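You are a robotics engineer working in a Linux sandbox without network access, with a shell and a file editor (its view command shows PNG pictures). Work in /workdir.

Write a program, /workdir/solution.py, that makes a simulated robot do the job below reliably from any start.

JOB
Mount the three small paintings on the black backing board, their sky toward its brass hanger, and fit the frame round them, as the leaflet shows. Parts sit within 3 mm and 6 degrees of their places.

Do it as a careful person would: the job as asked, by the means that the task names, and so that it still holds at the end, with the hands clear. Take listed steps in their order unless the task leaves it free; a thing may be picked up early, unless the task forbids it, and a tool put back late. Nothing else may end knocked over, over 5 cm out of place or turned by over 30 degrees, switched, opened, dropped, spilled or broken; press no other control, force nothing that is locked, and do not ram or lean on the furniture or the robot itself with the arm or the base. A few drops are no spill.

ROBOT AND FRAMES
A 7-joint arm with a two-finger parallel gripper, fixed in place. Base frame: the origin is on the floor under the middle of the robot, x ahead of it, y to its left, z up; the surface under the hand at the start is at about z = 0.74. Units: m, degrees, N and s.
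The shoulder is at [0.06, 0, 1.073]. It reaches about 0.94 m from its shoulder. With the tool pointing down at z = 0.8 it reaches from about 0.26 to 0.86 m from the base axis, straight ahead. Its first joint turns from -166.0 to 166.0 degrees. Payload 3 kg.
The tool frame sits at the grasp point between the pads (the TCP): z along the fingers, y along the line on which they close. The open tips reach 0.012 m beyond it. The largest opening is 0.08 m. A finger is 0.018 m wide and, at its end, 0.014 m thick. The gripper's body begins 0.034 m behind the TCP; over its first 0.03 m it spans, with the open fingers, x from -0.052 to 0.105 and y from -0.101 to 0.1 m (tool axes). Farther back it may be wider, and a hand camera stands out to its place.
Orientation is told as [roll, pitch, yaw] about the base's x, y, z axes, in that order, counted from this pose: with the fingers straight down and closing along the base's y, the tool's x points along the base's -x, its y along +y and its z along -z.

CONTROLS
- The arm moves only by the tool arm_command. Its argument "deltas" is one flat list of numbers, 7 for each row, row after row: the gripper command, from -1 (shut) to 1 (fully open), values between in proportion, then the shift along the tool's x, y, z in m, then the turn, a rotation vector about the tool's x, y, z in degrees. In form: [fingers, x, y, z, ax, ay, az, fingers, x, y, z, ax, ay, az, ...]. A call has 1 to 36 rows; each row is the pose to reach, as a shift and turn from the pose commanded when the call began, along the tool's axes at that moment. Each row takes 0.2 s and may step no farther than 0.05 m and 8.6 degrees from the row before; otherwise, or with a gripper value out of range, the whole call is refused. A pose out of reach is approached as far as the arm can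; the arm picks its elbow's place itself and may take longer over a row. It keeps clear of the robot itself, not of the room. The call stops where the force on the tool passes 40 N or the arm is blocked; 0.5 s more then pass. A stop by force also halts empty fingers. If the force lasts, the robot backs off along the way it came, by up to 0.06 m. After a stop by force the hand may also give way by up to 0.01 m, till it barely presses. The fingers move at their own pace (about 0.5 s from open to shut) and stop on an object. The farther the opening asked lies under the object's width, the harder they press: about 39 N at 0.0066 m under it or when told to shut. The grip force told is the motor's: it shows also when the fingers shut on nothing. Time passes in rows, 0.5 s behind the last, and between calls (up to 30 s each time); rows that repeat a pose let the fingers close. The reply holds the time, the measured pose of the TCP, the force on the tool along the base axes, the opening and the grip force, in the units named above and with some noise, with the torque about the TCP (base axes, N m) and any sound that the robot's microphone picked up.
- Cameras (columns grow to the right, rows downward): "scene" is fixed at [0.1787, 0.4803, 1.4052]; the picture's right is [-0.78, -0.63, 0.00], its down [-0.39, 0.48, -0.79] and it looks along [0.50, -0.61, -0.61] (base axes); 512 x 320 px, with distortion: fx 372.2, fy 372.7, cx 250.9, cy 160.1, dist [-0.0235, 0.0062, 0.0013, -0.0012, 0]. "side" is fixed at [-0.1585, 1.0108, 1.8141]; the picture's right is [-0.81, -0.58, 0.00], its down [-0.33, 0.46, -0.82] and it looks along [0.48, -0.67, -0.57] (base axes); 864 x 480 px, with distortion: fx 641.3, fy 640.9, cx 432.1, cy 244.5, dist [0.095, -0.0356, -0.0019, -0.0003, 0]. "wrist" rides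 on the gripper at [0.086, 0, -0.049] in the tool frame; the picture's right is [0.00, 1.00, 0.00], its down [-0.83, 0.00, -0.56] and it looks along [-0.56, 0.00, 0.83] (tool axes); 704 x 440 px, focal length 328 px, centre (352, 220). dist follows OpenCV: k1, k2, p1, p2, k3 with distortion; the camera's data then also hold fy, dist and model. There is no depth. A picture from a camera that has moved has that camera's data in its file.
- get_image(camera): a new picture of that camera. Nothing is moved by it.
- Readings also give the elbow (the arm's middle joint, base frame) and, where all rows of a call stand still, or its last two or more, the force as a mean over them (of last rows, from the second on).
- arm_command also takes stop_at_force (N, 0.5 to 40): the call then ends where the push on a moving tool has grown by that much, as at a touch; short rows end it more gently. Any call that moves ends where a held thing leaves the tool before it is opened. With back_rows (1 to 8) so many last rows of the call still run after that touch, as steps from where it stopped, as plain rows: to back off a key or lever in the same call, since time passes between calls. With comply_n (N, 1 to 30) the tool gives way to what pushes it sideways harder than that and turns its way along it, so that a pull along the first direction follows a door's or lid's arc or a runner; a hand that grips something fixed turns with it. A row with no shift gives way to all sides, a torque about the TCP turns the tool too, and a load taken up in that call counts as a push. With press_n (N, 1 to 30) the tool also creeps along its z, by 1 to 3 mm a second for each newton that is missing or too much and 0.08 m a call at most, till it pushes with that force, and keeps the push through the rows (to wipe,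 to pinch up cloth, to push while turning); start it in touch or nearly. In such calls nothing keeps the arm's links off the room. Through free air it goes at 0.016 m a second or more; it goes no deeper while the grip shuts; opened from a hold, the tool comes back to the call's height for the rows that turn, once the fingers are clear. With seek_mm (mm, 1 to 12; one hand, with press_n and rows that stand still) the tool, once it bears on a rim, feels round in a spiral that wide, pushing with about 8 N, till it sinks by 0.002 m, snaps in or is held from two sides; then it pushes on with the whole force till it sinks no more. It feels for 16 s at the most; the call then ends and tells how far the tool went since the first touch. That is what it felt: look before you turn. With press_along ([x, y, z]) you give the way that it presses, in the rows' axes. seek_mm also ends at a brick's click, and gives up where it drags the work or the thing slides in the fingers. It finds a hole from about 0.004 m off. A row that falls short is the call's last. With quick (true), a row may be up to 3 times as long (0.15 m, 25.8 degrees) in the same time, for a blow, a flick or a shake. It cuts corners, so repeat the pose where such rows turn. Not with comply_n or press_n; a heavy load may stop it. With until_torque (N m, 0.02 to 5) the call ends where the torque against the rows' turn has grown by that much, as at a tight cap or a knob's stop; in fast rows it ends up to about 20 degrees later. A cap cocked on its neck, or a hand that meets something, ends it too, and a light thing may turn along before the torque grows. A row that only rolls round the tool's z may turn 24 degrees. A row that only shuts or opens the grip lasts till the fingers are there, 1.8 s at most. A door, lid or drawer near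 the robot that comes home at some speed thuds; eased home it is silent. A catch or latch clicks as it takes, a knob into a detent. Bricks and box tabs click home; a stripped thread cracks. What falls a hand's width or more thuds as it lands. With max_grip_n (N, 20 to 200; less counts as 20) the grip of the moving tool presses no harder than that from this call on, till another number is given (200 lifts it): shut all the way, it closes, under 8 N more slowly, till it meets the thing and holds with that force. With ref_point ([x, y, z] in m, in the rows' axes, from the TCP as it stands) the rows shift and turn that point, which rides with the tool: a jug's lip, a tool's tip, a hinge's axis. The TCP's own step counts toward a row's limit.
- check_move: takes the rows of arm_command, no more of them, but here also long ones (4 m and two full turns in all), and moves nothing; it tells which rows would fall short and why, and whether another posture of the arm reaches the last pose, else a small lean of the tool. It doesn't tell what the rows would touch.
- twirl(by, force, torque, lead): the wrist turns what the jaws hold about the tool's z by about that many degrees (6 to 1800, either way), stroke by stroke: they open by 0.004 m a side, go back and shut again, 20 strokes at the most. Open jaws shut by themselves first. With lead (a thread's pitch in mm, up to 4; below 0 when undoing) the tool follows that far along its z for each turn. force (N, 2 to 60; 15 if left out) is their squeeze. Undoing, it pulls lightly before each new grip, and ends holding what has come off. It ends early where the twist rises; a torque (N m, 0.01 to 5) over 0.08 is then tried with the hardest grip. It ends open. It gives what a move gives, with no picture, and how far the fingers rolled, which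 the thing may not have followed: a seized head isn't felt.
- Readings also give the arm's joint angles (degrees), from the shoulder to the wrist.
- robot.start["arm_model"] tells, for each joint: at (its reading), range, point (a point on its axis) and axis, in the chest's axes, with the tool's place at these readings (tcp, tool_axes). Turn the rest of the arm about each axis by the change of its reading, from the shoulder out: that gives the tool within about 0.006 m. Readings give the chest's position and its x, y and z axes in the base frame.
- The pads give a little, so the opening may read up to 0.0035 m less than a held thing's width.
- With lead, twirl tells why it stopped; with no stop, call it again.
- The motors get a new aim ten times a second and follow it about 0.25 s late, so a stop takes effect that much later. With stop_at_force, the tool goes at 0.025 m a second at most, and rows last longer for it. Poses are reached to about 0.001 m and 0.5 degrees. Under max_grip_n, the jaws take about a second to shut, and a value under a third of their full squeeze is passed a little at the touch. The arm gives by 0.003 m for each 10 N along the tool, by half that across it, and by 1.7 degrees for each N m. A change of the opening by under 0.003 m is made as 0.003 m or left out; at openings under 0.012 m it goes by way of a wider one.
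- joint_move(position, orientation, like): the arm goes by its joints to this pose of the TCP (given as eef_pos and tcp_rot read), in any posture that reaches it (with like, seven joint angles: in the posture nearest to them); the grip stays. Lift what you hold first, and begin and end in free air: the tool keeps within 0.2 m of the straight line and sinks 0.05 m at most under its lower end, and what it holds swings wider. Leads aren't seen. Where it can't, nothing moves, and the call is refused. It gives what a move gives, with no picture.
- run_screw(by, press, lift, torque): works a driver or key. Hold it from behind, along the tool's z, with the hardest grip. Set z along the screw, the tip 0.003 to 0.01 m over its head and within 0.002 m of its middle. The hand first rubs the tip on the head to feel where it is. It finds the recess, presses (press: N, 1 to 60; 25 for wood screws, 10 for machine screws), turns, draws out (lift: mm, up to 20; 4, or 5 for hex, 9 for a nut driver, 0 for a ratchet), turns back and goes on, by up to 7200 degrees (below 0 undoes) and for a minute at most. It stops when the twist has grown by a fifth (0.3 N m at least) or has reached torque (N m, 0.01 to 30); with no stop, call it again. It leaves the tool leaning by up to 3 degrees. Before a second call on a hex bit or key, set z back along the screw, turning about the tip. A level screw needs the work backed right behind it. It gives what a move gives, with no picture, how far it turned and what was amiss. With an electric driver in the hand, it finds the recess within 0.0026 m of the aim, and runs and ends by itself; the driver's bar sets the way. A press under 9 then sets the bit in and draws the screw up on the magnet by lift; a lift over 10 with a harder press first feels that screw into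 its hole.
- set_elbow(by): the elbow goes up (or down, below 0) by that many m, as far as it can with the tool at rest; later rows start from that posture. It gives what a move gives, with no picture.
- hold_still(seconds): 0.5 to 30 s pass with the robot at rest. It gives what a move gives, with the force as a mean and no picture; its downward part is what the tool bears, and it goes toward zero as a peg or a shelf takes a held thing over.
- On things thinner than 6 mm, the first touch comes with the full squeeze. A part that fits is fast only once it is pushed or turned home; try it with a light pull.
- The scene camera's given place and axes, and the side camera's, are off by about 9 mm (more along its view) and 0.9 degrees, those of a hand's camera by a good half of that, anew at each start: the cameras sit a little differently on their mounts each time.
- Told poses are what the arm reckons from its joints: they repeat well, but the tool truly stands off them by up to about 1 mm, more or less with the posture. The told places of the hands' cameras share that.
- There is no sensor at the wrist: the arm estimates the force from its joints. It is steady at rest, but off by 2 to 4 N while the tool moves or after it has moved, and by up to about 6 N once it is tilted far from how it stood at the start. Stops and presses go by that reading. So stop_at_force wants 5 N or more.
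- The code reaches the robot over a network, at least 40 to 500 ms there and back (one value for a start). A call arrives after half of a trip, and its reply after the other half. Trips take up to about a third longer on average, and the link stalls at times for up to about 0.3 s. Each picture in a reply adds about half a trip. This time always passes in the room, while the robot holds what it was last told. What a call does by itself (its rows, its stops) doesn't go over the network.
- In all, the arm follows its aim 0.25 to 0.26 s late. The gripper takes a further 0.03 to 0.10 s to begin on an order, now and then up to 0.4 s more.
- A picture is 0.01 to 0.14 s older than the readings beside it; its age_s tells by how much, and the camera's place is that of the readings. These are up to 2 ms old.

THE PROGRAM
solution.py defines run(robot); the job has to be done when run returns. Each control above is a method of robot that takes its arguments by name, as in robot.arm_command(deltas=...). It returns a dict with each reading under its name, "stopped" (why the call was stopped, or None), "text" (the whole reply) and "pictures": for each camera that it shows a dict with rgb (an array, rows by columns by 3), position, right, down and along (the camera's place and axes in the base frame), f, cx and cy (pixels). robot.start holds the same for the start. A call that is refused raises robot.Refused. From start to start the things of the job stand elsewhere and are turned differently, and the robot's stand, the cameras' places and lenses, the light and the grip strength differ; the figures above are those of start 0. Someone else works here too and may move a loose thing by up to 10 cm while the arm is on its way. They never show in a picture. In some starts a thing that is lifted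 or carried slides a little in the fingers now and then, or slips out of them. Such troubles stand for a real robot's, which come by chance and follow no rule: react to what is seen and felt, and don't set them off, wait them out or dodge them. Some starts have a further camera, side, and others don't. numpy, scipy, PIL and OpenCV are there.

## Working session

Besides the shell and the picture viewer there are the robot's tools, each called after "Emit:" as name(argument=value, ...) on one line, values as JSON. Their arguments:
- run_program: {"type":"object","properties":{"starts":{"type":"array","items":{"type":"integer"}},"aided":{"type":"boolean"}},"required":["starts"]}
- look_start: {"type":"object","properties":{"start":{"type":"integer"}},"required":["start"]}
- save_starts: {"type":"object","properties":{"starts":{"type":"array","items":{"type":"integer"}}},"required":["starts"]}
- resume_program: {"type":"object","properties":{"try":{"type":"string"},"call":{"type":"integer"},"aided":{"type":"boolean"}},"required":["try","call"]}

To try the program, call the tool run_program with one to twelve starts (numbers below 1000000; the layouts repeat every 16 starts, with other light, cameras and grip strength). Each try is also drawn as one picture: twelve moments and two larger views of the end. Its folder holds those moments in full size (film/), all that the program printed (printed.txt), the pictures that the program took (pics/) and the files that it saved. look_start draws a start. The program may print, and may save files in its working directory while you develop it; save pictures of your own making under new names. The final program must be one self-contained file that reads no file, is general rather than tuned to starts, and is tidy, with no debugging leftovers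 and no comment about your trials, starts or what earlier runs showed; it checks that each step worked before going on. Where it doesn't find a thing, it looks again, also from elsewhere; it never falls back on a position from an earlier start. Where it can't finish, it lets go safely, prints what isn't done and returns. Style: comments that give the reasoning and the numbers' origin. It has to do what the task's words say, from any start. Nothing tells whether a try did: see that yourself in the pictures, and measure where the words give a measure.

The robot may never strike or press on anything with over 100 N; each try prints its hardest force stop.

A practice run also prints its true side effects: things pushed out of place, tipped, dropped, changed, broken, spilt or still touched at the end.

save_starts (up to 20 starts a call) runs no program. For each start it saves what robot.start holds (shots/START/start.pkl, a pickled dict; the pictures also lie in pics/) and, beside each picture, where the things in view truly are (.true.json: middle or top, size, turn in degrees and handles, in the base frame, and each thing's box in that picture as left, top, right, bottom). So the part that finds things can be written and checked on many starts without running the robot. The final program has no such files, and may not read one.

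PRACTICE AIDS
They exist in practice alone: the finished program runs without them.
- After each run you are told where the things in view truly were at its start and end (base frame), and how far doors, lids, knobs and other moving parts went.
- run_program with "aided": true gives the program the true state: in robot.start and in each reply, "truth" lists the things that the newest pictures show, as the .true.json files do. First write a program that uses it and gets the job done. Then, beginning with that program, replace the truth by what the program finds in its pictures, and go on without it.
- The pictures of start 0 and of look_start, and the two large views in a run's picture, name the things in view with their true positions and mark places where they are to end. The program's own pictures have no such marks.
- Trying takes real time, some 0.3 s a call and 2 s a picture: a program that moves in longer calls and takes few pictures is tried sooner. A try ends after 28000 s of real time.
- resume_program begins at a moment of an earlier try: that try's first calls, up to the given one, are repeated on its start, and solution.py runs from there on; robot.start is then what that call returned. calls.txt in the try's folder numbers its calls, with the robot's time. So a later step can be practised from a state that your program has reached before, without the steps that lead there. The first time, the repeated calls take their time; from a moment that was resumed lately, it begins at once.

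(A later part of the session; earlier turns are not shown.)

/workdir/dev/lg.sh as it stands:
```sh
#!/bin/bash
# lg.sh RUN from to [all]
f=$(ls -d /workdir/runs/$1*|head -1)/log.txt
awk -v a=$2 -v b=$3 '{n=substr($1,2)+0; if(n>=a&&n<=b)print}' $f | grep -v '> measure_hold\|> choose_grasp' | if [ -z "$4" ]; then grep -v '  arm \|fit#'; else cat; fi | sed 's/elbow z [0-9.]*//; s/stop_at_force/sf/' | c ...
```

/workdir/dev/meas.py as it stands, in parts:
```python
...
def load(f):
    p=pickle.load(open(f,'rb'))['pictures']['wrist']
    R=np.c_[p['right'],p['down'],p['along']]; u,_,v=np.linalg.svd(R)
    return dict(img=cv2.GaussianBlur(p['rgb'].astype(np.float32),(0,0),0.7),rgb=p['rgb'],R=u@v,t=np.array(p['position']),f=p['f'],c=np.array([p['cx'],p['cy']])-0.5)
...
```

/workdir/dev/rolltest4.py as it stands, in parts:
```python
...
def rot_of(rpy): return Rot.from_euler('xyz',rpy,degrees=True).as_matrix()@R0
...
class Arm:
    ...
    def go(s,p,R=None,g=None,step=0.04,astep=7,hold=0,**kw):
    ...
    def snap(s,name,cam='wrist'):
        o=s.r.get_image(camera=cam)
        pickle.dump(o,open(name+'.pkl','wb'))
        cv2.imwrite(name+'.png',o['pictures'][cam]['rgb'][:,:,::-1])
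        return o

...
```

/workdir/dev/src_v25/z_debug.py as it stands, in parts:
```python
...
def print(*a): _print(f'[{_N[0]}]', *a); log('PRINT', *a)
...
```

```bash
cd /workdir && W=175 dev/lg.sh 025_start60 555 578 all | grep -v 'measure_hold' | cut -c1-175 | head -50; echo; W=175 dev/lg.sh 025_start60 601 611 all | grep -v 'measure_hold\|fit#'; echo; W=175 dev/lg.sh 025_start60 639 649 all | grep -v 'measure_hold\|fit#'
```

```text
[555 t1248]     fit#2808 long m [555] 1.00 49 (450.3,138.4,800.8) y82.7 t89.3 d [ 0.  -0.7  0.2] [ 0.  -0.1  0.1]
[555 t1248]     fit#2809 long m [555] 1.00 49 (450.3,138.4,800.8) y82.7 t89.3 d [ 0. -0. -0.] [ 0.  0. -0.]
[555 t1248] > lay_down
[556 t1251]   arm 7  [0.4955, 0.2068, 0.812] [0.3, 0.1, 87.5] F [-1.9, -1.3, -1.3] gap 0.0255   
[557 t1251]     fit#2810 long m [557] 0.98 49 (508.0,206.7,799.6) y87.5 t89.6 d [ 0.  -0.1  0.2] [-0.  -0.1 -0.1]
[557 t1251]     fit#2811 long m [557] 0.98 49 (508.0,206.7,799.6) y87.5 t89.6 d [-0. -0. -0.] [ 0.  0. -0.]
[558 t1253]   arm 4  [0.4951, 0.2064, 0.7818] [-0.3, 0.1, 87.5] F [-2.5, -1.3, -1.6] gap 0.0255   
[559 t1256]   arm 11 {'sf': 6} [0.4951, 0.2072, 0.7638] [-0.3, 0.0, 87.5] F [-2.5, -1.2, -0.3] gap 0.0255 stopped in row 11: the force on the tool changed by as much as was as
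[560 t1258]   arm 2  [0.4951, 0.2071, 0.7638] [-0.3, 0.0, 87.5] F [-2.1, -1.2, -1.0] gap 0.0334   
[561 t1260]   arm 4  [0.4952, 0.2068, 0.8134] [-0.2, 0.0, 87.5] F [-1.8, -2.1, -1.0] gap 0.0334   
[562 t1264]   arm 16  [0.4584, 0.1296, 0.9337] [-0.2, -3.7, 18.3] F [-2.3, -2.8, -1.5] gap 0.0334   
[564 t1267]   arm 9  [0.5284, 0.2615, 0.9544] [-0.1, 28.3, 28.9] F [-2.8, -1.2, 0.7] gap 0.0334   
[565 t1267] > tip_over
[566 t1272]   arm 15  [0.4945, 0.2071, 0.8021] [-0.1, 0.4, 87.6] F [-2.6, -3.0, -1.2] gap 0.0334   
[567 t1273]   arm 2  [0.4945, 0.2069, 0.8022] [-0.1, 0.4, 87.6] F [-2.3, -2.9, -1.5] gap 0.0384   
[568 t1277]   arm 14 {'sf': 8} [0.4942, 0.2071, 0.7614] [-0.1, 0.4, 87.7] F [-2.7, -2.5, 0.5] gap 0.0384   
[569 t1280]   arm 10 {'sf': 12} [0.5237, 0.2061, 0.7615] [-0.1, 0.4, 87.6] F [-2.4, -2.3, -0.3] gap 0.0384   
[570 t1285]   arm 20 {'sf': 14} [0.5609, 0.2041, 0.785] [0.0, -0.1, 87.3] F [-1.8, -1.4, 2.8] gap 0.0384   
[571 t1287]   arm 4  [0.5611, 0.2035, 0.8248] [-0.1, -0.1, 87.3] F [-1.5, -3.0, -1.2] gap 0.0384   
[572 t1288]   arm 2  [0.5612, 0.2036, 0.8248] [-0.1, -0.1, 87.3] F [-1.3, -2.9, -1.5] gap 0.0802   
[572 t1288] > examine long moulding
[573 t1292]   arm 16  [0.4628, 0.1303, 0.9528] [-0.2, -3.9, 18.1] F [-0.3, -1.8, -2.2] gap 0.0802   
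[575 t1296]   arm 9  [0.5328, 0.2618, 0.9743] [-0.1, 28.2, 28.9] F [-2.7, -1.5, 0.6] gap 0.0802   
[576 t1296]     fit#2822 long m [574, 576] 0.88 168 (500.1,207.7,750.0) y-92.7 t90.1 d [0.  0.1 0. ] [ 0.1 -0.   0. ]
[576 t1296]     fit#2823 long m [574, 576] 0.69 163 (517.9,206.6,761.2) y87.4 t163.2 d [-0.3  0.5  0.2] [ 2.  -0.1  0. ]
[576 t1296]     fit#2824 long m [574, 576] 0.83 182 (526.3,206.5,749.8) y87.4 t89.7 d [-0.   0.1 -0. ] [ 0.1 -0.  -0. ]
[576 t1296]     fit#2873 long m [574, 576] 0.88 168 (500.1,207.7,749.9) y-92.7 t90.0 d [-0.1 -2.7 -1.6] [-9.4  0.1 -0.2]
[576 t1296]     fit#2874 long m [574, 576] 0.84 183 (526.3,206.5,749.9) y87.4 t89.7 d [-0.   0.1 -0. ] [ 0.1 -0.  -0. ]
[576 t1296]     fit#2875 long m [574, 576] 0.84 183 (526.3,206.5,749.9) y87.4 t89.7 d [-0.   0.1 -0. ] [ 0.1 -0.  -0. ]
[576 t1296] < examine (526.3,206.5,749.9) y87.4 t89.7 roll -90
[576 t1296] > stand_up long moulding
[577 t1306]   arm 23  [0.5754, -0.3204, 1.1446] [0.0, 16.0, -31.9] F [-1.8, -2.1, -0.8] gap 0.0802   

[602 t1353]   arm 9  [0.5339, 0.2621, 0.9548] [-0.1, 27.9, 29.0] F [-3.8, -0.6, 1.2] gap 0.0334   
[603 t1353] > tip_over
[604 t1358]   arm 15  [0.499, 0.2073, 0.8021] [-0.2, 0.2, 87.3] F [-1.7, -2.3, -1.3] gap 0.0334   
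[605 t1359]   arm 2  [0.499, 0.2074, 0.8022] [-0.2, 0.2, 87.3] F [-1.6, -2.3, -1.2] gap 0.0384   
[606 t1363]   arm 14 {'sf': 8} [0.4985, 0.2068, 0.7615] [-0.2, 0.2, 87.3] F [-0.9, -2.3, -0.8] gap 0.0384   
[607 t1366]   arm 11 {'sf': 12} [0.529, 0.2058, 0.7624] [-0.2, 0.2, 87.3] F [-1.4, -3.0, -0.9] gap 0.0384   
[608 t1371]   arm 20 {'sf': 14} [0.5657, 0.204, 0.7851] [-0.1, 0.2, 87.3] F [-1.5, -2.4, 1.0] gap 0.0384   
[609 t1373]   arm 4  [0.5658, 0.2039, 0.8243] [-0.2, 0.2, 87.3] F [-0.3, -2.3, -1.9] gap 0.0384   
[610 t1374]   arm 2  [0.5658, 0.2038, 0.8243] [-0.2, 0.2, 87.3] F [-0.2, -2.3, -1.7] gap 0.0802   
[610 t1374] > examine long moulding
[611 t1379]   arm 16  [0.4675, 0.13, 0.9535] [0.0, -4.0, 17.9] F [-1.8, -2.6, -1.5] gap 0.0802   

[640 t1436]   arm 9  [0.5385, 0.2617, 0.9552] [-0.4, 27.9, 28.5] F [-2.0, -0.4, 0.0] gap 0.0334   
[641 t1436] > tip_over
[642 t1441]   arm 15  [0.5037, 0.2068, 0.8021] [-0.2, 0.1, 87.2] F [-1.7, -1.8, -1.3] gap 0.0334   
[643 t1443]   arm 2  [0.5036, 0.2069, 0.802] [-0.2, 0.1, 87.2] F [-1.8, -2.1, -0.8] gap 0.0384   
[644 t1446]   arm 14 {'sf': 8} [0.5037, 0.2073, 0.7616] [-0.2, 0.2, 87.2] F [-1.6, -1.7, -1.1] gap 0.0384   
[645 t1450]   arm 11 {'sf': 12} [0.5337, 0.2056, 0.7616] [-0.2, 0.1, 87.2] F [-3.0, -1.9, -0.1] gap 0.0384   
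[646 t1454]   arm 20 {'sf': 14} [0.5706, 0.2037, 0.7844] [-0.1, 0.1, 87.3] F [-1.2, -2.1, 1.9] gap 0.0384   
[647 t1456]   arm 4  [0.5706, 0.2035, 0.8236] [-0.1, 0.1, 87.3] F [-1.3, -0.7, -1.2] gap 0.0384   
[648 t1458]   arm 2  [0.5705, 0.2035, 0.8236] [-0.1, 0.1, 87.3] F [-1.4, -0.7, -1.2] gap 0.0802   
[648 t1458] > examine long moulding
[649 t1462]   arm 16  [0.4729, 0.1299, 0.9535] [0.1, -3.9, 17.5] F [-1.5, -2.3, -2.0] gap 0.0802   
```

```bash
cd /workdir && export PYTHONPATH=$PYTHONPATH:dev && python dev/rp.py 025_start60 v190 v192 v212 v563 v565 v574 2>&1 | tail -3; ls runs/025_start60/v5[5-7]* runs/025_start60/v19* runs/025_start60/v21*; grep -o 'elbow z [0-9.]*' runs/025_start60/log.txt | awk '{printf "%s ", substr($3,1,4)}' | fold -w 200 | head -20
```

```text
    d=pickle.load(open(f'{rundir(r)}/v{n:03d}.pkl','rb')); c=Camera.__new__(Camera); c.error=d['error']; c.table=d['table']; c.told_mount=d['mount']; c.calibrated=True
                  ~~~~^^^^^^^^^^^^^^^^^^^^^^^^^^^^^^^^^^
FileNotFoundError: [Errno 2] No such file or directory: '/workdir/runs/025_start60/v190.pkl'
runs/025_start60/v191.pkl
runs/025_start60/v193.pkl
runs/025_start60/v195.pkl
runs/025_start60/v197.pkl
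runs/025_start60/v211.pkl
runs/025_start60/v213.pkl
runs/025_start60/v217.pkl
runs/025_start60/v555.pkl
runs/025_start60/v557.pkl
runs/025_start60/v563.pkl
runs/025_start60/v565.pkl
runs/025_start60/v574.pkl
runs/025_start60/v576.pkl
runs/025_start60/v578.pkl
1.37 1.39 1.32 1.33 1.34 1.33 1.31 1.33 1.37 1.37 1.33 1.18 1.27 1.27 1.26 1.24 1.24 1.27 1.30 1.28 1.28 1.27 1.27 1.30 1.30 1.36 1.25 1.25 1.27 1.18 1.17 1.17 1.15 1.14 1.14 1.17 1.29 1.28 1.28 1.27 
1.27 1.30 1.30 1.37 1.25 1.26 1.33 1.16 1.25 1.25 1.37 1.26 1.33 1.37 1.37 1.29 1.21 1.21 1.21 1.19 1.18 1.18 1.20 1.25 1.25 1.27 1.27 1.37 1.26 1.34 1.37 1.37 1.30 1.23 1.19 1.19 1.18 1.17 1.17 1.19 
1.19 1.25 1.23 1.23 1.26 1.26 1.37 1.25 1.33 1.37 1.37 1.33 1.16 1.25 1.25 1.23 1.22 1.22 1.24 1.28 1.26 1.26 1.25 1.25 1.28 1.28 1.36 1.25 1.25 1.36 1.24 1.28 1.28 1.27 1.25 1.25 1.28 1.27 1.27 1.36 
1.25 1.33 1.37 1.37 1.38 1.23 1.31 1.31 1.29 1.28 1.28 1.30 1.25 1.24 1.25 1.26 1.27 1.36 1.34 1.33 1.33 1.36 1.36 1.38 1.36 1.36 1.36 1.34 1.33 1.33 1.36 1.26 1.26 1.24 1.24 1.23 1.22 1.24 1.26 1.15 
1.12 1.11 1.11 1.14 1.14 1.31 1.37 1.21 1.30 1.30 1.28 1.27 1.27 1.30 1.28 1.27 1.26 1.26 1.27 1.28 1.35 1.33 1.32 1.32 1.35 1.35 1.39 1.36 1.35 1.35 1.34 1.33 1.33 1.35 1.27 1.27 1.26 1.26 1.26 1.27 
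1.28 1.36 1.35 1.33 1.33 1.36 1.36 1.38 1.36 1.36 1.36 1.34 1.33 1.33 1.36 1.26 1.26 1.25 1.25 1.24 1.23 1.24 1.27 1.34 1.32 1.31 1.31 1.34 1.34 1.37 1.26 1.33 1.38 1.38 1.39 1.35 1.35 1.35 1.33 1.32 
1.32 1.35 1.27 1.26 1.26 1.25 1.25 1.26 1.27 1.35 1.34 1.32 1.32 1.35 1.35 1.39 1.35 1.35 1.35 1.34 1.32 1.32 1.35 1.27 1.26 1.27 1.36 1.35 1.33 1.33 1.36 1.36 1.37 1.26 1.33 1.38 1.38 1.38 1.37 1.36 
1.36 1.35 1.33 1.33 1.36 1.36 1.37 1.26 1.33 1.38 1.38 1.36 1.26 1.33 1.38 1.36 1.26 1.26 1.26 1.24 1.23 1.23 1.25 1.30 1.28 1.27 1.27 1.30 1.38 1.28 1.29 1.29 1.27 1.26 1.25 1.27 1.27 1.39 1.27 1.25 
1.25 1.24 1.23 1.23 1.25 1.23 1.22 1.22 1.21 1.21 1.24 1.24 1.36 1.24 1.24 1.35 1.38 1.33 1.37 1.35 1.38 1.35 1.35 1.34 1.32 1.32 1.35 1.32 1.30 1.29 1.29 1.32 1.38 1.30 1.29 1.29 1.26 1.25 1.25 1.27 
1.27 1.37 1.30 1.33 1.37 1.37 1.31 1.32 1.32 1.31 1.29 1.29 1.32 1.32 1.31 1.29 1.29 1.32 1.37 1.29 1.32 1.32 1.29 1.28 1.28 1.30 1.30 1.37 1.30 1.29 1.34 1.32 1.29 1.31 1.31 1.29 1.28 1.28 1.31 1.30 
1.29 1.27 1.27 1.31 1.34 1.27 1.31 1.31 1.28 1.27 1.27 1.29 1.29 1.35 1.28 1.32 1.32 1.30 1.29 1.29 1.31 1.28 1.23 1.22 1.21 1.21 1.21 1.23 1.23 1.32 1.21 1.21 1.33 1.22 1.28 1.28 1.26 1.25 1.25 1.28 
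1.29 1.27 1.27 1.27 1.27 1.29 1.29 1.31 1.29 1.20 1.20 1.09 1.09 1.09 1.12 1.13 1.23 1.20 1.20 1.09 1.09 1.09 1.13 1.13 1.23 1.21 1.21 1.09 1.10 1.10 1.13 1.13 1.23 1.20 1.20 1.09 1.09 1.09 1.13 1.13 
1.23 1.21 1.21 1.10 1.10 1.10 1.13 1.13 1.23 1.20 1.20 1.09 1.10 1.10 1.13 1.13 1.23 1.21 1.21 1.10 1.09 1.09 1.12 1.13 1.23 1.21 1.21 1.09 1.10 1.10 1.13 1.13 1.23 1.21 1.21 1.09 1.09 1.09 1.13 1.13 
1.23 1.21 1.21 1.10 1.10 1.10 1.13 1.13 1.23 1.20 1.20 1.09 1.09 1.09 1.13 1.13 1.23 1.20 1.20 1.10 1.09 1.09 1.12 1.13 1.23 1.20 1.20 1.10 1.10 1.10 1.15 
```

```bash
cd /workdir && export PYTHONPATH=$PYTHONPATH:dev && python dev/rp.py 025_start60 v191 v193 v213 v565 v576 v614 2>&1 | tail -3
```

```text
(no output)
```

View /tmp/a.png

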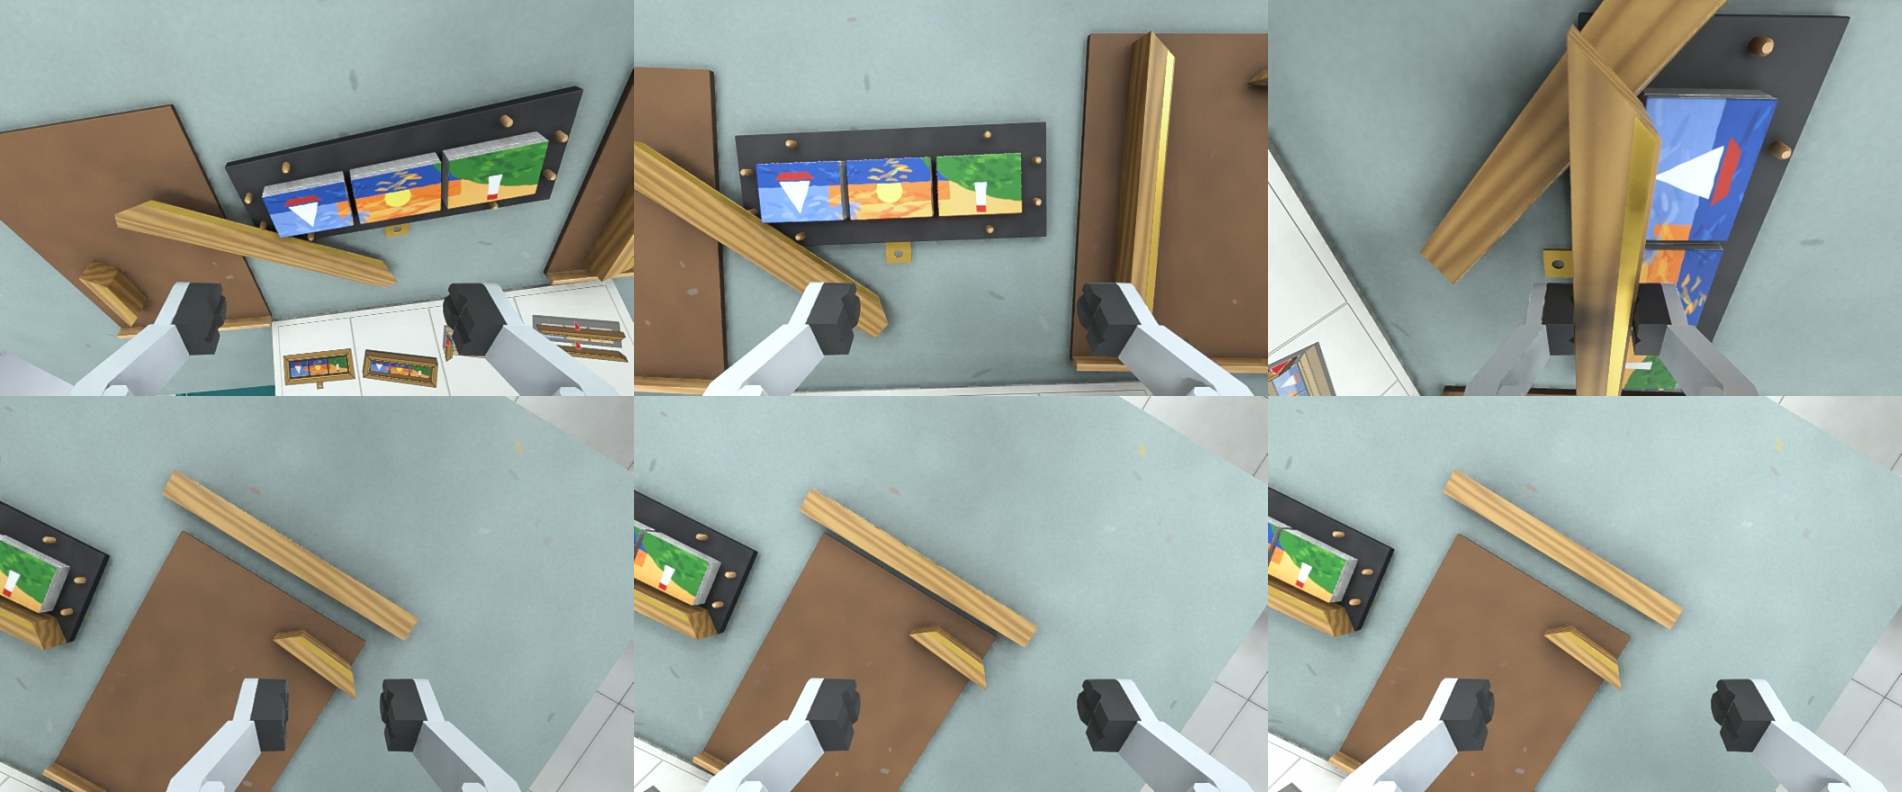

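```bash
cd /workdir
cat dev/rolltest4.py | head -40; tail -5 runs/025_start60/calls.txt | cut -c1-200; python - <<'EOF'
import pickle
d=pickle.load(open('/workdir/shots/3/start.pkl','rb'))
print(d.keys())
for k in range(16):
    d=pickle.load(open(f'/workdir/shots/{k}/start.pkl','rb'))
    print(k,d['eef_pos'],d['tcp_rot'],[v for kk,v in d.items() if 'joint' in kk])
print([(j['range']) for j in d['arm_model']['joints']] if 'joints' in d['arm_model'] else d['arm_model'])
EOF
```

```text
import numpy as np, cv2, pickle, json
from scipy.spatial.transform import Rotation as Rot
R0=np.diag([-1.,1,-1])
def rot_of(rpy): return Rot.from_euler('xyz',rpy,degrees=True).as_matrix()@R0
def rpy_of(R): return Rot.from_matrix(R@R0.T).as_euler('xyz',degrees=True)
class Arm:
    def __init__(s,robot):
        s.r=robot; s.last=robot.start; s.p=np.array(robot.start['eef_pos']); s.R=rot_of(robot.start['tcp_rot']); s.g=1.0; s.n=0
    def go(s,p,R=None,g=None,step=0.04,astep=7,hold=0,**kw):
        p=np.array(p,float); R=s.R if R is None else R
        if g is not None: s.g=g
        while True:
            d=s.R.T@(p-s.p); rv=Rot.from_matrix(s.R.T@R).as_rotvec(degrees=True)
            n=max(1,int(np.ceil(max(np.linalg.norm(d)/step,np.linalg.norm(rv)/astep))))
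            m=min(n,36-hold)
            rows=[[s.g,*(d*(i+1)/n),*(rv*(i+1)/n)] for i in range(m)]
            rows+= [rows[-1]]*hold
            o=s.r.arm_command(deltas=[float(x) for r in rows for x in r],**kw); s.last=o
            s.p=s.p+s.R@(d*m/n); s.R=s.R@Rot.from_rotvec(rv*m/n,degrees=True).as_matrix()
            e=np.array(o['eef_pos'])-s.p
            print('go',np.round(s.p,4),'err',np.round(e*1000,1),'rot',o['tcp_rot'],'F',o['contact_force'],'gap',o['finger_gap'],o['grasp_force'],o['stopped'],list(o['pictures']), o['time_s'])
            if o['stopped'] or np.linalg.norm(e)>0.005:
                s.p=np.array(o['eef_pos']); s.R=rot_of(o['tcp_rot']); print(o['text']); return o
            if m==n: return o
    def cam(s,target,dist,yaw,down):
        # camera looks at target from dist; down = angle of view below horizontal
        R=rot_of([0,down-55.9,yaw])
        al=R@np.array([-0.5605,0,0.8281])
        c=np.array(target)-al*dist
        return s.go(c-R@np.array([0.086,0,-0.049]),R)
    def snap(s,name,cam='wrist'):
        o=s.r.get_image(camera=cam)
        pickle.dump(o,open(name+'.pkl','wb'))
        cv2.imwrite(name+'.png',o['pictures'][cam]['rgb'][:,:,::-1])
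        return o

def run(robot):
    import io,contextlib
    a=Arm(robot); up=np.array([0,0,1.]); L=[]; X=np.array([1.,0,0]); Y=0.2; st={'c':(0.4,-0.2),'E':0.479}
    def pick(o):
863 2036.4 s arm_command
864 2037.6 s set_elbow
865 2038.8 s arm_command
866 2040.1 s arm_command
867 2044.8 s arm_command
dict_keys(['stopped', 'text', 'time_s', 'eef_pos', 'tcp_rot', 'contact_force', 'moment', 'finger_gap', 'grasp_force', 'joint angles', 'elbow', 'chest position', 'chest axes', 'pictures', 'arm_model'])
0 [0.4111, -0.2578, 1.0001] [0.0, -0.1, -0.1] [[11.3, -20.0, -47.3, 144.6, -18.9, 50.8, -21.8]]
1 [0.4755, 0.1033, 1.0233] [0.0, 0.0, 0.0] [[13.4, -17.1, 0.5, 144.7, 0.2, 52.4, 13.8]]
2 [0.4775, -0.0856, 1.0438] [0.0, -0.1, 0.1] [[-9.2, -19.2, -2.3, 143.4, -0.9, 55.7, -10.9]]
3 [0.4733, 0.1061, 1.0163] [0.0, 0.0, 0.0] [[13.9, -16.8, 0.5, 145.6, 0.2, 51.2, 14.3]]
4 [0.5055, 0.1774, 1.0037] [0.0, 0.0, 0.0] [[21.5, -6.6, 0.2, 137.0, 0.0, 49.7, 21.7]]
5 [0.4239, -0.348, 0.9953] [0.0, 0.0, 0.1] [[-41.5, -2.0, -2.2, 132.9, -0.2, 49.1, -43.7]]
6 [0.5293, 0.0156, 1.0863] [0.0, -0.1, 0.0] [[1.5, -14.0, 0.4, 131.9, 0.1, 62.1, 1.9]]
7 [0.3962, 0.3951, 1.0078] [0.0, 0.0, 0.0] [[49.1, -0.6, 0.5, 129.2, 0.0, 51.4, 49.6]]
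8 [0.4136, 0.0648, 0.9793] [0.0, 0.1, 0.0] [[10.4, -25.5, 0.0, 159.5, 0.0, 46.1, 10.4]]
9 [0.3813, 0.1583, 1.067] [0.0, 0.0, 0.0] [[24.5, -33.8, 1.7, 151.8, 1.0, 62.1, 25.3]]
10 [0.4519, 0.279, 1.0476] [0.0, 0.0, 0.0] [[35.4, -9.8, 0.0, 133.4, 0.0, 56.4, 35.5]]
11 [0.227, 0.3277, 1.0429] [-0.1, -0.1, 0.2] [[61.7, -30.2, 1.3, 152.9, 0.6, 57.4, 62.3]]
12 [0.3299, -0.3714, 1.0039] [0.0, 0.0, 0.0] [[-51.9, -10.1, -2.1, 140.7, -0.5, 49.3, -53.6]]
13 [0.4896, -0.0489, 0.9804] [0.1, 0.0, 0.0] [[2.1, -12.4, -8.7, 147.0, -2.5, 45.2, -4.7]]
14 [0.4459, -0.1911, 1.0219] [0.0, 0.1, 0.0] [[9.8, -20.3, -35.4, 144.1, -14.4, 53.7, -15.2]]
15 [0.4709, 0.1165, 1.0166] [0.0, 0.0, 0.0] [[15.0, -16.8, 0.9, 145.5, 0.3, 51.2, 15.6]]
{'at': [14.96, -16.77, 0.88, 145.49, 0.27, 51.24, 15.62], 'range': [[-164.0, 164.0], [-99.0, 99.0], [-164.0, 164.0], [6.0, 174.0], [-164.0, 164.0], [-33.0, 179.0], [-209.0, 119.0]], 'point': [[0.06, 0.0, 0.0], [0.06, 0.0, 0.0], [-0.0281, -0.0235, 0.3026], [0.0479, -0.0019, 0.3264], [0.386, 0.093, 0.1505], [0.386, 0.093, 0.1505], [0.4709, 0.1166, 0.0436]], 'axis': [[0.0, 0.0, 1.0], [-0.2581, 0.9661, 0.0], [-0.2788, -0.0745, 0.9574], [-0.2723, 0.9622, -0.0044], [0.7515, 0.2098, -0.6255], [-0.2695, 0.963, -0.0008], [0.0009, -0.0006, -1.0]], 'slides': [False, False, False, False, False, False, False], 'tcp': [0.4709, 0.1165, -0.0564], 'tool_axes': [[-1.0, -0.0003, -0.0009], [-0.0003, 1.0, -0.0006], [0.0009, -0.0006, -1.0]]}
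```

```bash
cd /workdir && head -35 dev/rolltest4.py > dev/simplearm.py && cat dev/simplearm.py > solution.py && cat >> solution.py <<'EOF'
def run(robot):
    a=Arm(robot)
    print('joints',robot.start['joint angles'])
    o=a.go([0.48,0,1.02],rot_of([0,0,0]),hold=1); print('joints',o['joint angles'],o['elbow'])
    o=robot.joint_move(position=[0.48,0,1.02],orientation=[0,0,0],like=[0,-18,0,144,0,54,0]); print(o['text'])
    a.p=np.array(o['eef_pos']); a.R=rot_of(o['tcp_rot'])
    o=a.go([0.66,-0.42,0.89],rot_of([0,-4,-32]),hold=1); print('joints',o['joint angles'],o['elbow'])
    B=np.array([0.6388,-0.0953]); yaw=np.radians(-87.9); ex=np.array([np.cos(yaw),np.sin(yaw)]); ey=np.array([-ex[1],ex[0]])
    for name,x,y,top in (('sunset',0,0,0.765),('long',0,-0.041,0.775),('short',-0.127,0,0.775)):
        p=B+x*ex+y*ey
        a.go([*p,top+0.05],rot_of([0,0,0]),g=-1,hold=3)
        a.go([*p,top+0.0115+0.004],hold=1)
        o=robot.arm_command(deltas=[-1,0,0,0,0,0,0]*15,press_n=8); print(name,8,o['eef_pos'],o['contact_force'],[l for l in o['text'].split('\n') if 'sound' in l or 'click' in l])
        o=robot.arm_command(deltas=[-1,0,0,0,0,0,0]*15,press_n=30); print(name,30,o['eef_pos'],o['contact_force'],[l for l in o['text'].split('\n') if 'sound' in l or 'click' in l])
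        o=robot.arm_command(deltas=[-1,0,0,-0.03,0,0,0]*3); print(o['text'])
        a.p=np.array(o['eef_pos']); a.R=rot_of(o['tcp_rot'])
        a.go([*p,top+0.06],hold=1)
    p=B-0.041*ey
    a.go([*p,0.83],rot_of([0,0,92.1]),g=-0.2,hold=3)
    a.go([*p,0.778],step=0.01,hold=1)
    a.go([*p,0.778],g=-1,hold=4)
    a.snap('before')
    a.go([*p,0.784],step=0.002,hold=3)
    a.snap('after')
    a.go([*p,0.778],step=0.002,hold=2)
    a.go([*p,0.778],g=-0.3,hold=3)
    a.go([*p,0.85],hold=1)
EOF
echo ok
```

```text
ok
```

Emit:
resume_program(try="025_start60", call=722)

```text
start 60: the program ran to its end; ended at 1697 s after 30 calls; force stops 1, the hardest at 40 N; side effects: none; picture: runs/026_start60/film.png
truly, at the start (base frame, m): backing board middle [0.66, -0.08, 0.749], turned -90.0 degrees; lighthouse painting middle [0.599, -0.35, 0.754], turned -173.0 degrees; sunset painting middle [0.768, 0.239, 0.754], turned -99.0 degrees; sailing boat painting middle [0.652, 0.277, 0.754], turned 118.0 degrees; long frame moulding middle [0.673, 0.133, 0.759], turned -3.0 degrees; long frame moulding middle [0.682, -0.291, 0.759], turned -5.0 degrees; short frame moulding middle [0.727, -0.405, 0.759], turned -5.0 degrees; short frame moulding middle [0.57, 0.279, 0.759], turned 82.0 degrees
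truly, at the end (base frame, m): backing board middle [0.65, -0.097, 0.749], turned -88.0 degrees; lighthouse painting middle [0.637, -0.02, 0.757], turned -88.0 degrees; sunset painting middle [0.639, -0.096, 0.757], turned -88.0 degrees; sailing boat painting middle [0.641, -0.172, 0.757], turned -88.0 degrees; long frame moulding middle [0.598, -0.098, 0.762], turned -88.0 degrees; long frame moulding middle [0.68, -0.096, 0.762], turned 92.0 degrees; short frame moulding middle [0.73, -0.406, 0.759], turned -5.0 degrees; short frame moulding middle [0.635, 0.03, 0.762], turned -178.0 degrees; moulding parts board middle [0.684, -0.357, 0.749], turned -95.0 degrees; painting parts board middle [0.695, 0.198, 0.749], turned -93.0 degrees; triptych leaflet middle [0.946, -0.052, 0.873], turned -90.0 degrees
0974, 0.7872] [-2.9, -2.5, 7.8] []
long 30 [0.5994, -0.0975, 0.787] [-10.8, 0.0, 32.4] []
time_s: 1663.0
eef_pos: [0.5982, -0.0965, 0.8023]
tcp_rot: [-0.2, 0.3, 0.2]
contact_force: [-1.7, -2.3, -0.2]
mean force: [-1.8, -1.89, -0.31]
moment: [0.22, -0.01, -0.09]
finger_gap: 0.0
grasp_force: 23.7
joint angles: [-5.6, 26.9, -4.1, 127.0, 3.6, 26.5, -12.7]
elbow: [0.2751, -0.027, 1.3179]
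joints allow a turn about the tool's z of: [170.0, -240.0]
chest position: [-0.0, -0.0001, 1.0731]
chest axes: [[1.0, 0.0, 0.0], [0.0, 1.0, 0.0], [0.0, 0.0, 1.0]]
stops so far: 1, the hardest at 40 N
go [ 0.5978 -0.0968  0.835 ] err [-0.6 -0.6  0.5] rot [-0.2, 0.2, 0.2] F [-0.9, -2.6, -1.3] gap 0.0 23.7 None [] 1664.4
go [0.6341 0.0316 0.825 ] err [-0.5 -0.7 -0.1] rot [0.2, 0.0, 0.1] F [-1.8, -2.6, -0.9] gap 0.0 23.9 None [] 1666.7
go [0.6341 0.0316 0.7905] err [ 0.1 -0.7  0.5] rot [0.2, 0.0, 0.1] F [-1.2, -2.4, -0.6] gap 0.0 24.3 None [] 1668.0
short 8 [0.6343, 0.031, 0.7871] [-5.3, -2.4, 9.2] []
short 30 [0.6352, 0.0311, 0.787] [-10.1, -2.8, 29.7] []
time_s: 1677.7
eef_pos: [0.6333, 0.0311, 0.8024]
tcp_rot: [0.2, 0.0, 0.2]
contact_force: [-2.4, -2.5, -2.5]
mean force: [-2.43, -2.33, -2.24]
moment: [0.21, -0.16, -0.05]
finger_gap: 0.0
grasp_force: 24.3
joint angles: [4.9, 29.8, -1.7, 121.3, 2.1, 28.8, 1.5]
elbow: [0.2879, 0.017, 1.306]
joints allow a turn about the tool's z of: [150.0, -250.0]
chest position: [-0.0, -0.0001, 1.0729]
chest axes: [[1.0, 0.0, 0.0], [0.0, 1.0, 0.0], [0.0, 0.0, 1.0]]
stops so far: 1, the hardest at 40 N
go [0.6341 0.0316 0.835 ] err [0.5 0.2 0.5] rot [0.2, 0.0, 0.2] F [-2.0, -2.6, -2.3] gap 0.0 24.2 None [] 1679.1
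go [ 0.5978 -0.0968  0.83  ] err [0.1 0.3 0.2] rot [0.0, 0.1, 92.0] F [-2.5, -2.6, -1.8] gap 0.0319 0.1 None [] 1683.5
go [ 0.5978 -0.0968  0.778 ] err [0.2 0.2 0.3] rot [0.0, 0.1, 92.0] F [-1.7, -1.5, -2.2] gap 0.0319 0.1 None [] 1685.9
go [ 0.5978 -0.0968  0.778 ] err [-0.   0.1  0.7] rot [0.1, 0.1, 92.0] F [-3.1, -1.8, -0.3] gap 0.0194 32.0 None [] 1688.1
go [ 0.5978 -0.0968  0.784 ] err [-0.1  0.1 -0.1] rot [0.0, 0.1, 92.0] F [-2.1, -2.0, -2.5] gap 0.0194 32.0 None [] 1691.1
go [ 0.5978 -0.0968  0.778 ] err [-0.2  0.1  0.7] rot [0.1, 0.1, 92.0] F [-3.2, -1.7, 0.3] gap 0.0194 32.1 None [] 1693.9
go [ 0.5978 -0.0968  0.778 ] err [-0.2  0.1  0.7] rot [0.1, 0.1, 91.9] F [-2.5, -2.0, -0.8] gap 0.0285 0.1 None [] 1695.7
go [ 0.5978 -0.0968  0.85  ] err [-0.   0.  -0.1] rot [0.1, 0.1, 92.0] F [-1.9, -2.4, -2.3] gap 0.0285 0.1 None [] 1697.2
```

```bash
cd /workdir && head -36 runs/026_start60/printed.txt | cut -c1-170; python - <<'EOF'
import cv2,numpy as np
a=cv2.imread('/workdir/runs/026_start60/before.png');b=cv2.imread('/workdir/runs/026_start60/after.png')
cv2.imwrite('/tmp/a.png',np.hstack([a,b]))
EOF
```

```text
joints [-163.6, -85.1, 91.3, 82.3, 86.6, 86.5, -33.7]
go [ 0.48 -0.    1.02] err [-0.5 -0.7  2.3] rot [0.4, -0.2, 0.2] F [-2.3, -1.5, -1.0] gap 0.0802 0.0 None [] 1627.6
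joints [-88.3, -82.2, 68.0, 139.7, 68.4, 98.0, -51.2] [0.1271, 0.3109, 1.147]
time_s: 1631.3
eef_pos: [0.4801, 0.0002, 1.0198]
tcp_rot: [0.0, -0.1, 0.2]
contact_force: [-1.3, -2.2, -1.2]
moment: [0.33, -0.22, -0.03]
finger_gap: 0.0802
grasp_force: 0.0
joint angles: [-0.2, -18.4, 0.2, 146.5, 0.1, 51.8, -0.3]
elbow: [0.039, 0.0001, 1.399]
chest position: [0.0001, -0.0, 1.073]
chest axes: [[1.0, 0.0, 0.0], [0.0, 1.0, 0.0], [0.0, 0.0, 1.0]]
stops so far: 1, the hardest at 40 N
go [ 0.66 -0.42  0.89] err [-1.9 -1.4 -0.5] rot [-0.1, -3.9, -32.2] F [-1.3, -1.9, -1.9] gap 0.0802 0.0 None [] 1634.8
joints [-24.5, 42.8, -13.5, 84.6, 12.0, 50.1, -9.4] [0.3012, -0.131, 1.2499]
go [ 0.6388 -0.0953  0.815 ] err [-0.7 -0.6 -0.4] rot [0.1, -0.1, -0.3] F [-1.7, -1.3, -0.2] gap 0.0 24.1 None [] 1638.1
go [ 0.6388 -0.0953  0.7805] err [-1.3 -1.  -0.1] rot [0.1, 0.0, -0.4] F [-1.9, -1.9, -1.9] gap 0.0 23.8 None [] 1639.5
sunset 8 [0.6378, -0.0961, 0.7771] [-5.7, -1.1, 7.3] []
sunset 30 [0.6397, -0.0963, 0.777] [-11.9, 0.5, 29.7] []
time_s: 1649.0
eef_pos: [0.6375, -0.0959, 0.7914]
tcp_rot: [0.1, -0.1, -0.4]
contact_force: [-2.2, -1.4, -1.7]
mean force: [-2.34, -1.23, -1.41]
moment: [0.19, -0.39, 0.1]
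finger_gap: 0.0
grasp_force: 23.4
joint angles: [-5.5, 32.6, -3.7, 118.5, 4.4, 28.9, -12.1]
elbow: [0.298, -0.0279, 1.295]
joints allow a turn about the tool's z of: [160.0, -240.0]
chest position: [0.0, 0.0, 1.0731]
chest axes: [[1.0, 0.0, 0.0], [0.0, 1.0, 0.0], [0.0, 0.0, 1.0]]
stops so far: 1, the hardest at 40 N
go [ 0.6388 -0.0953  0.825 ] err [0.6 0.1 0.7] rot [0.1, -0.1, -0.3] F [-1.8, -2.6, -2.4] gap 0.0 23.8 None [] 1650.3
```

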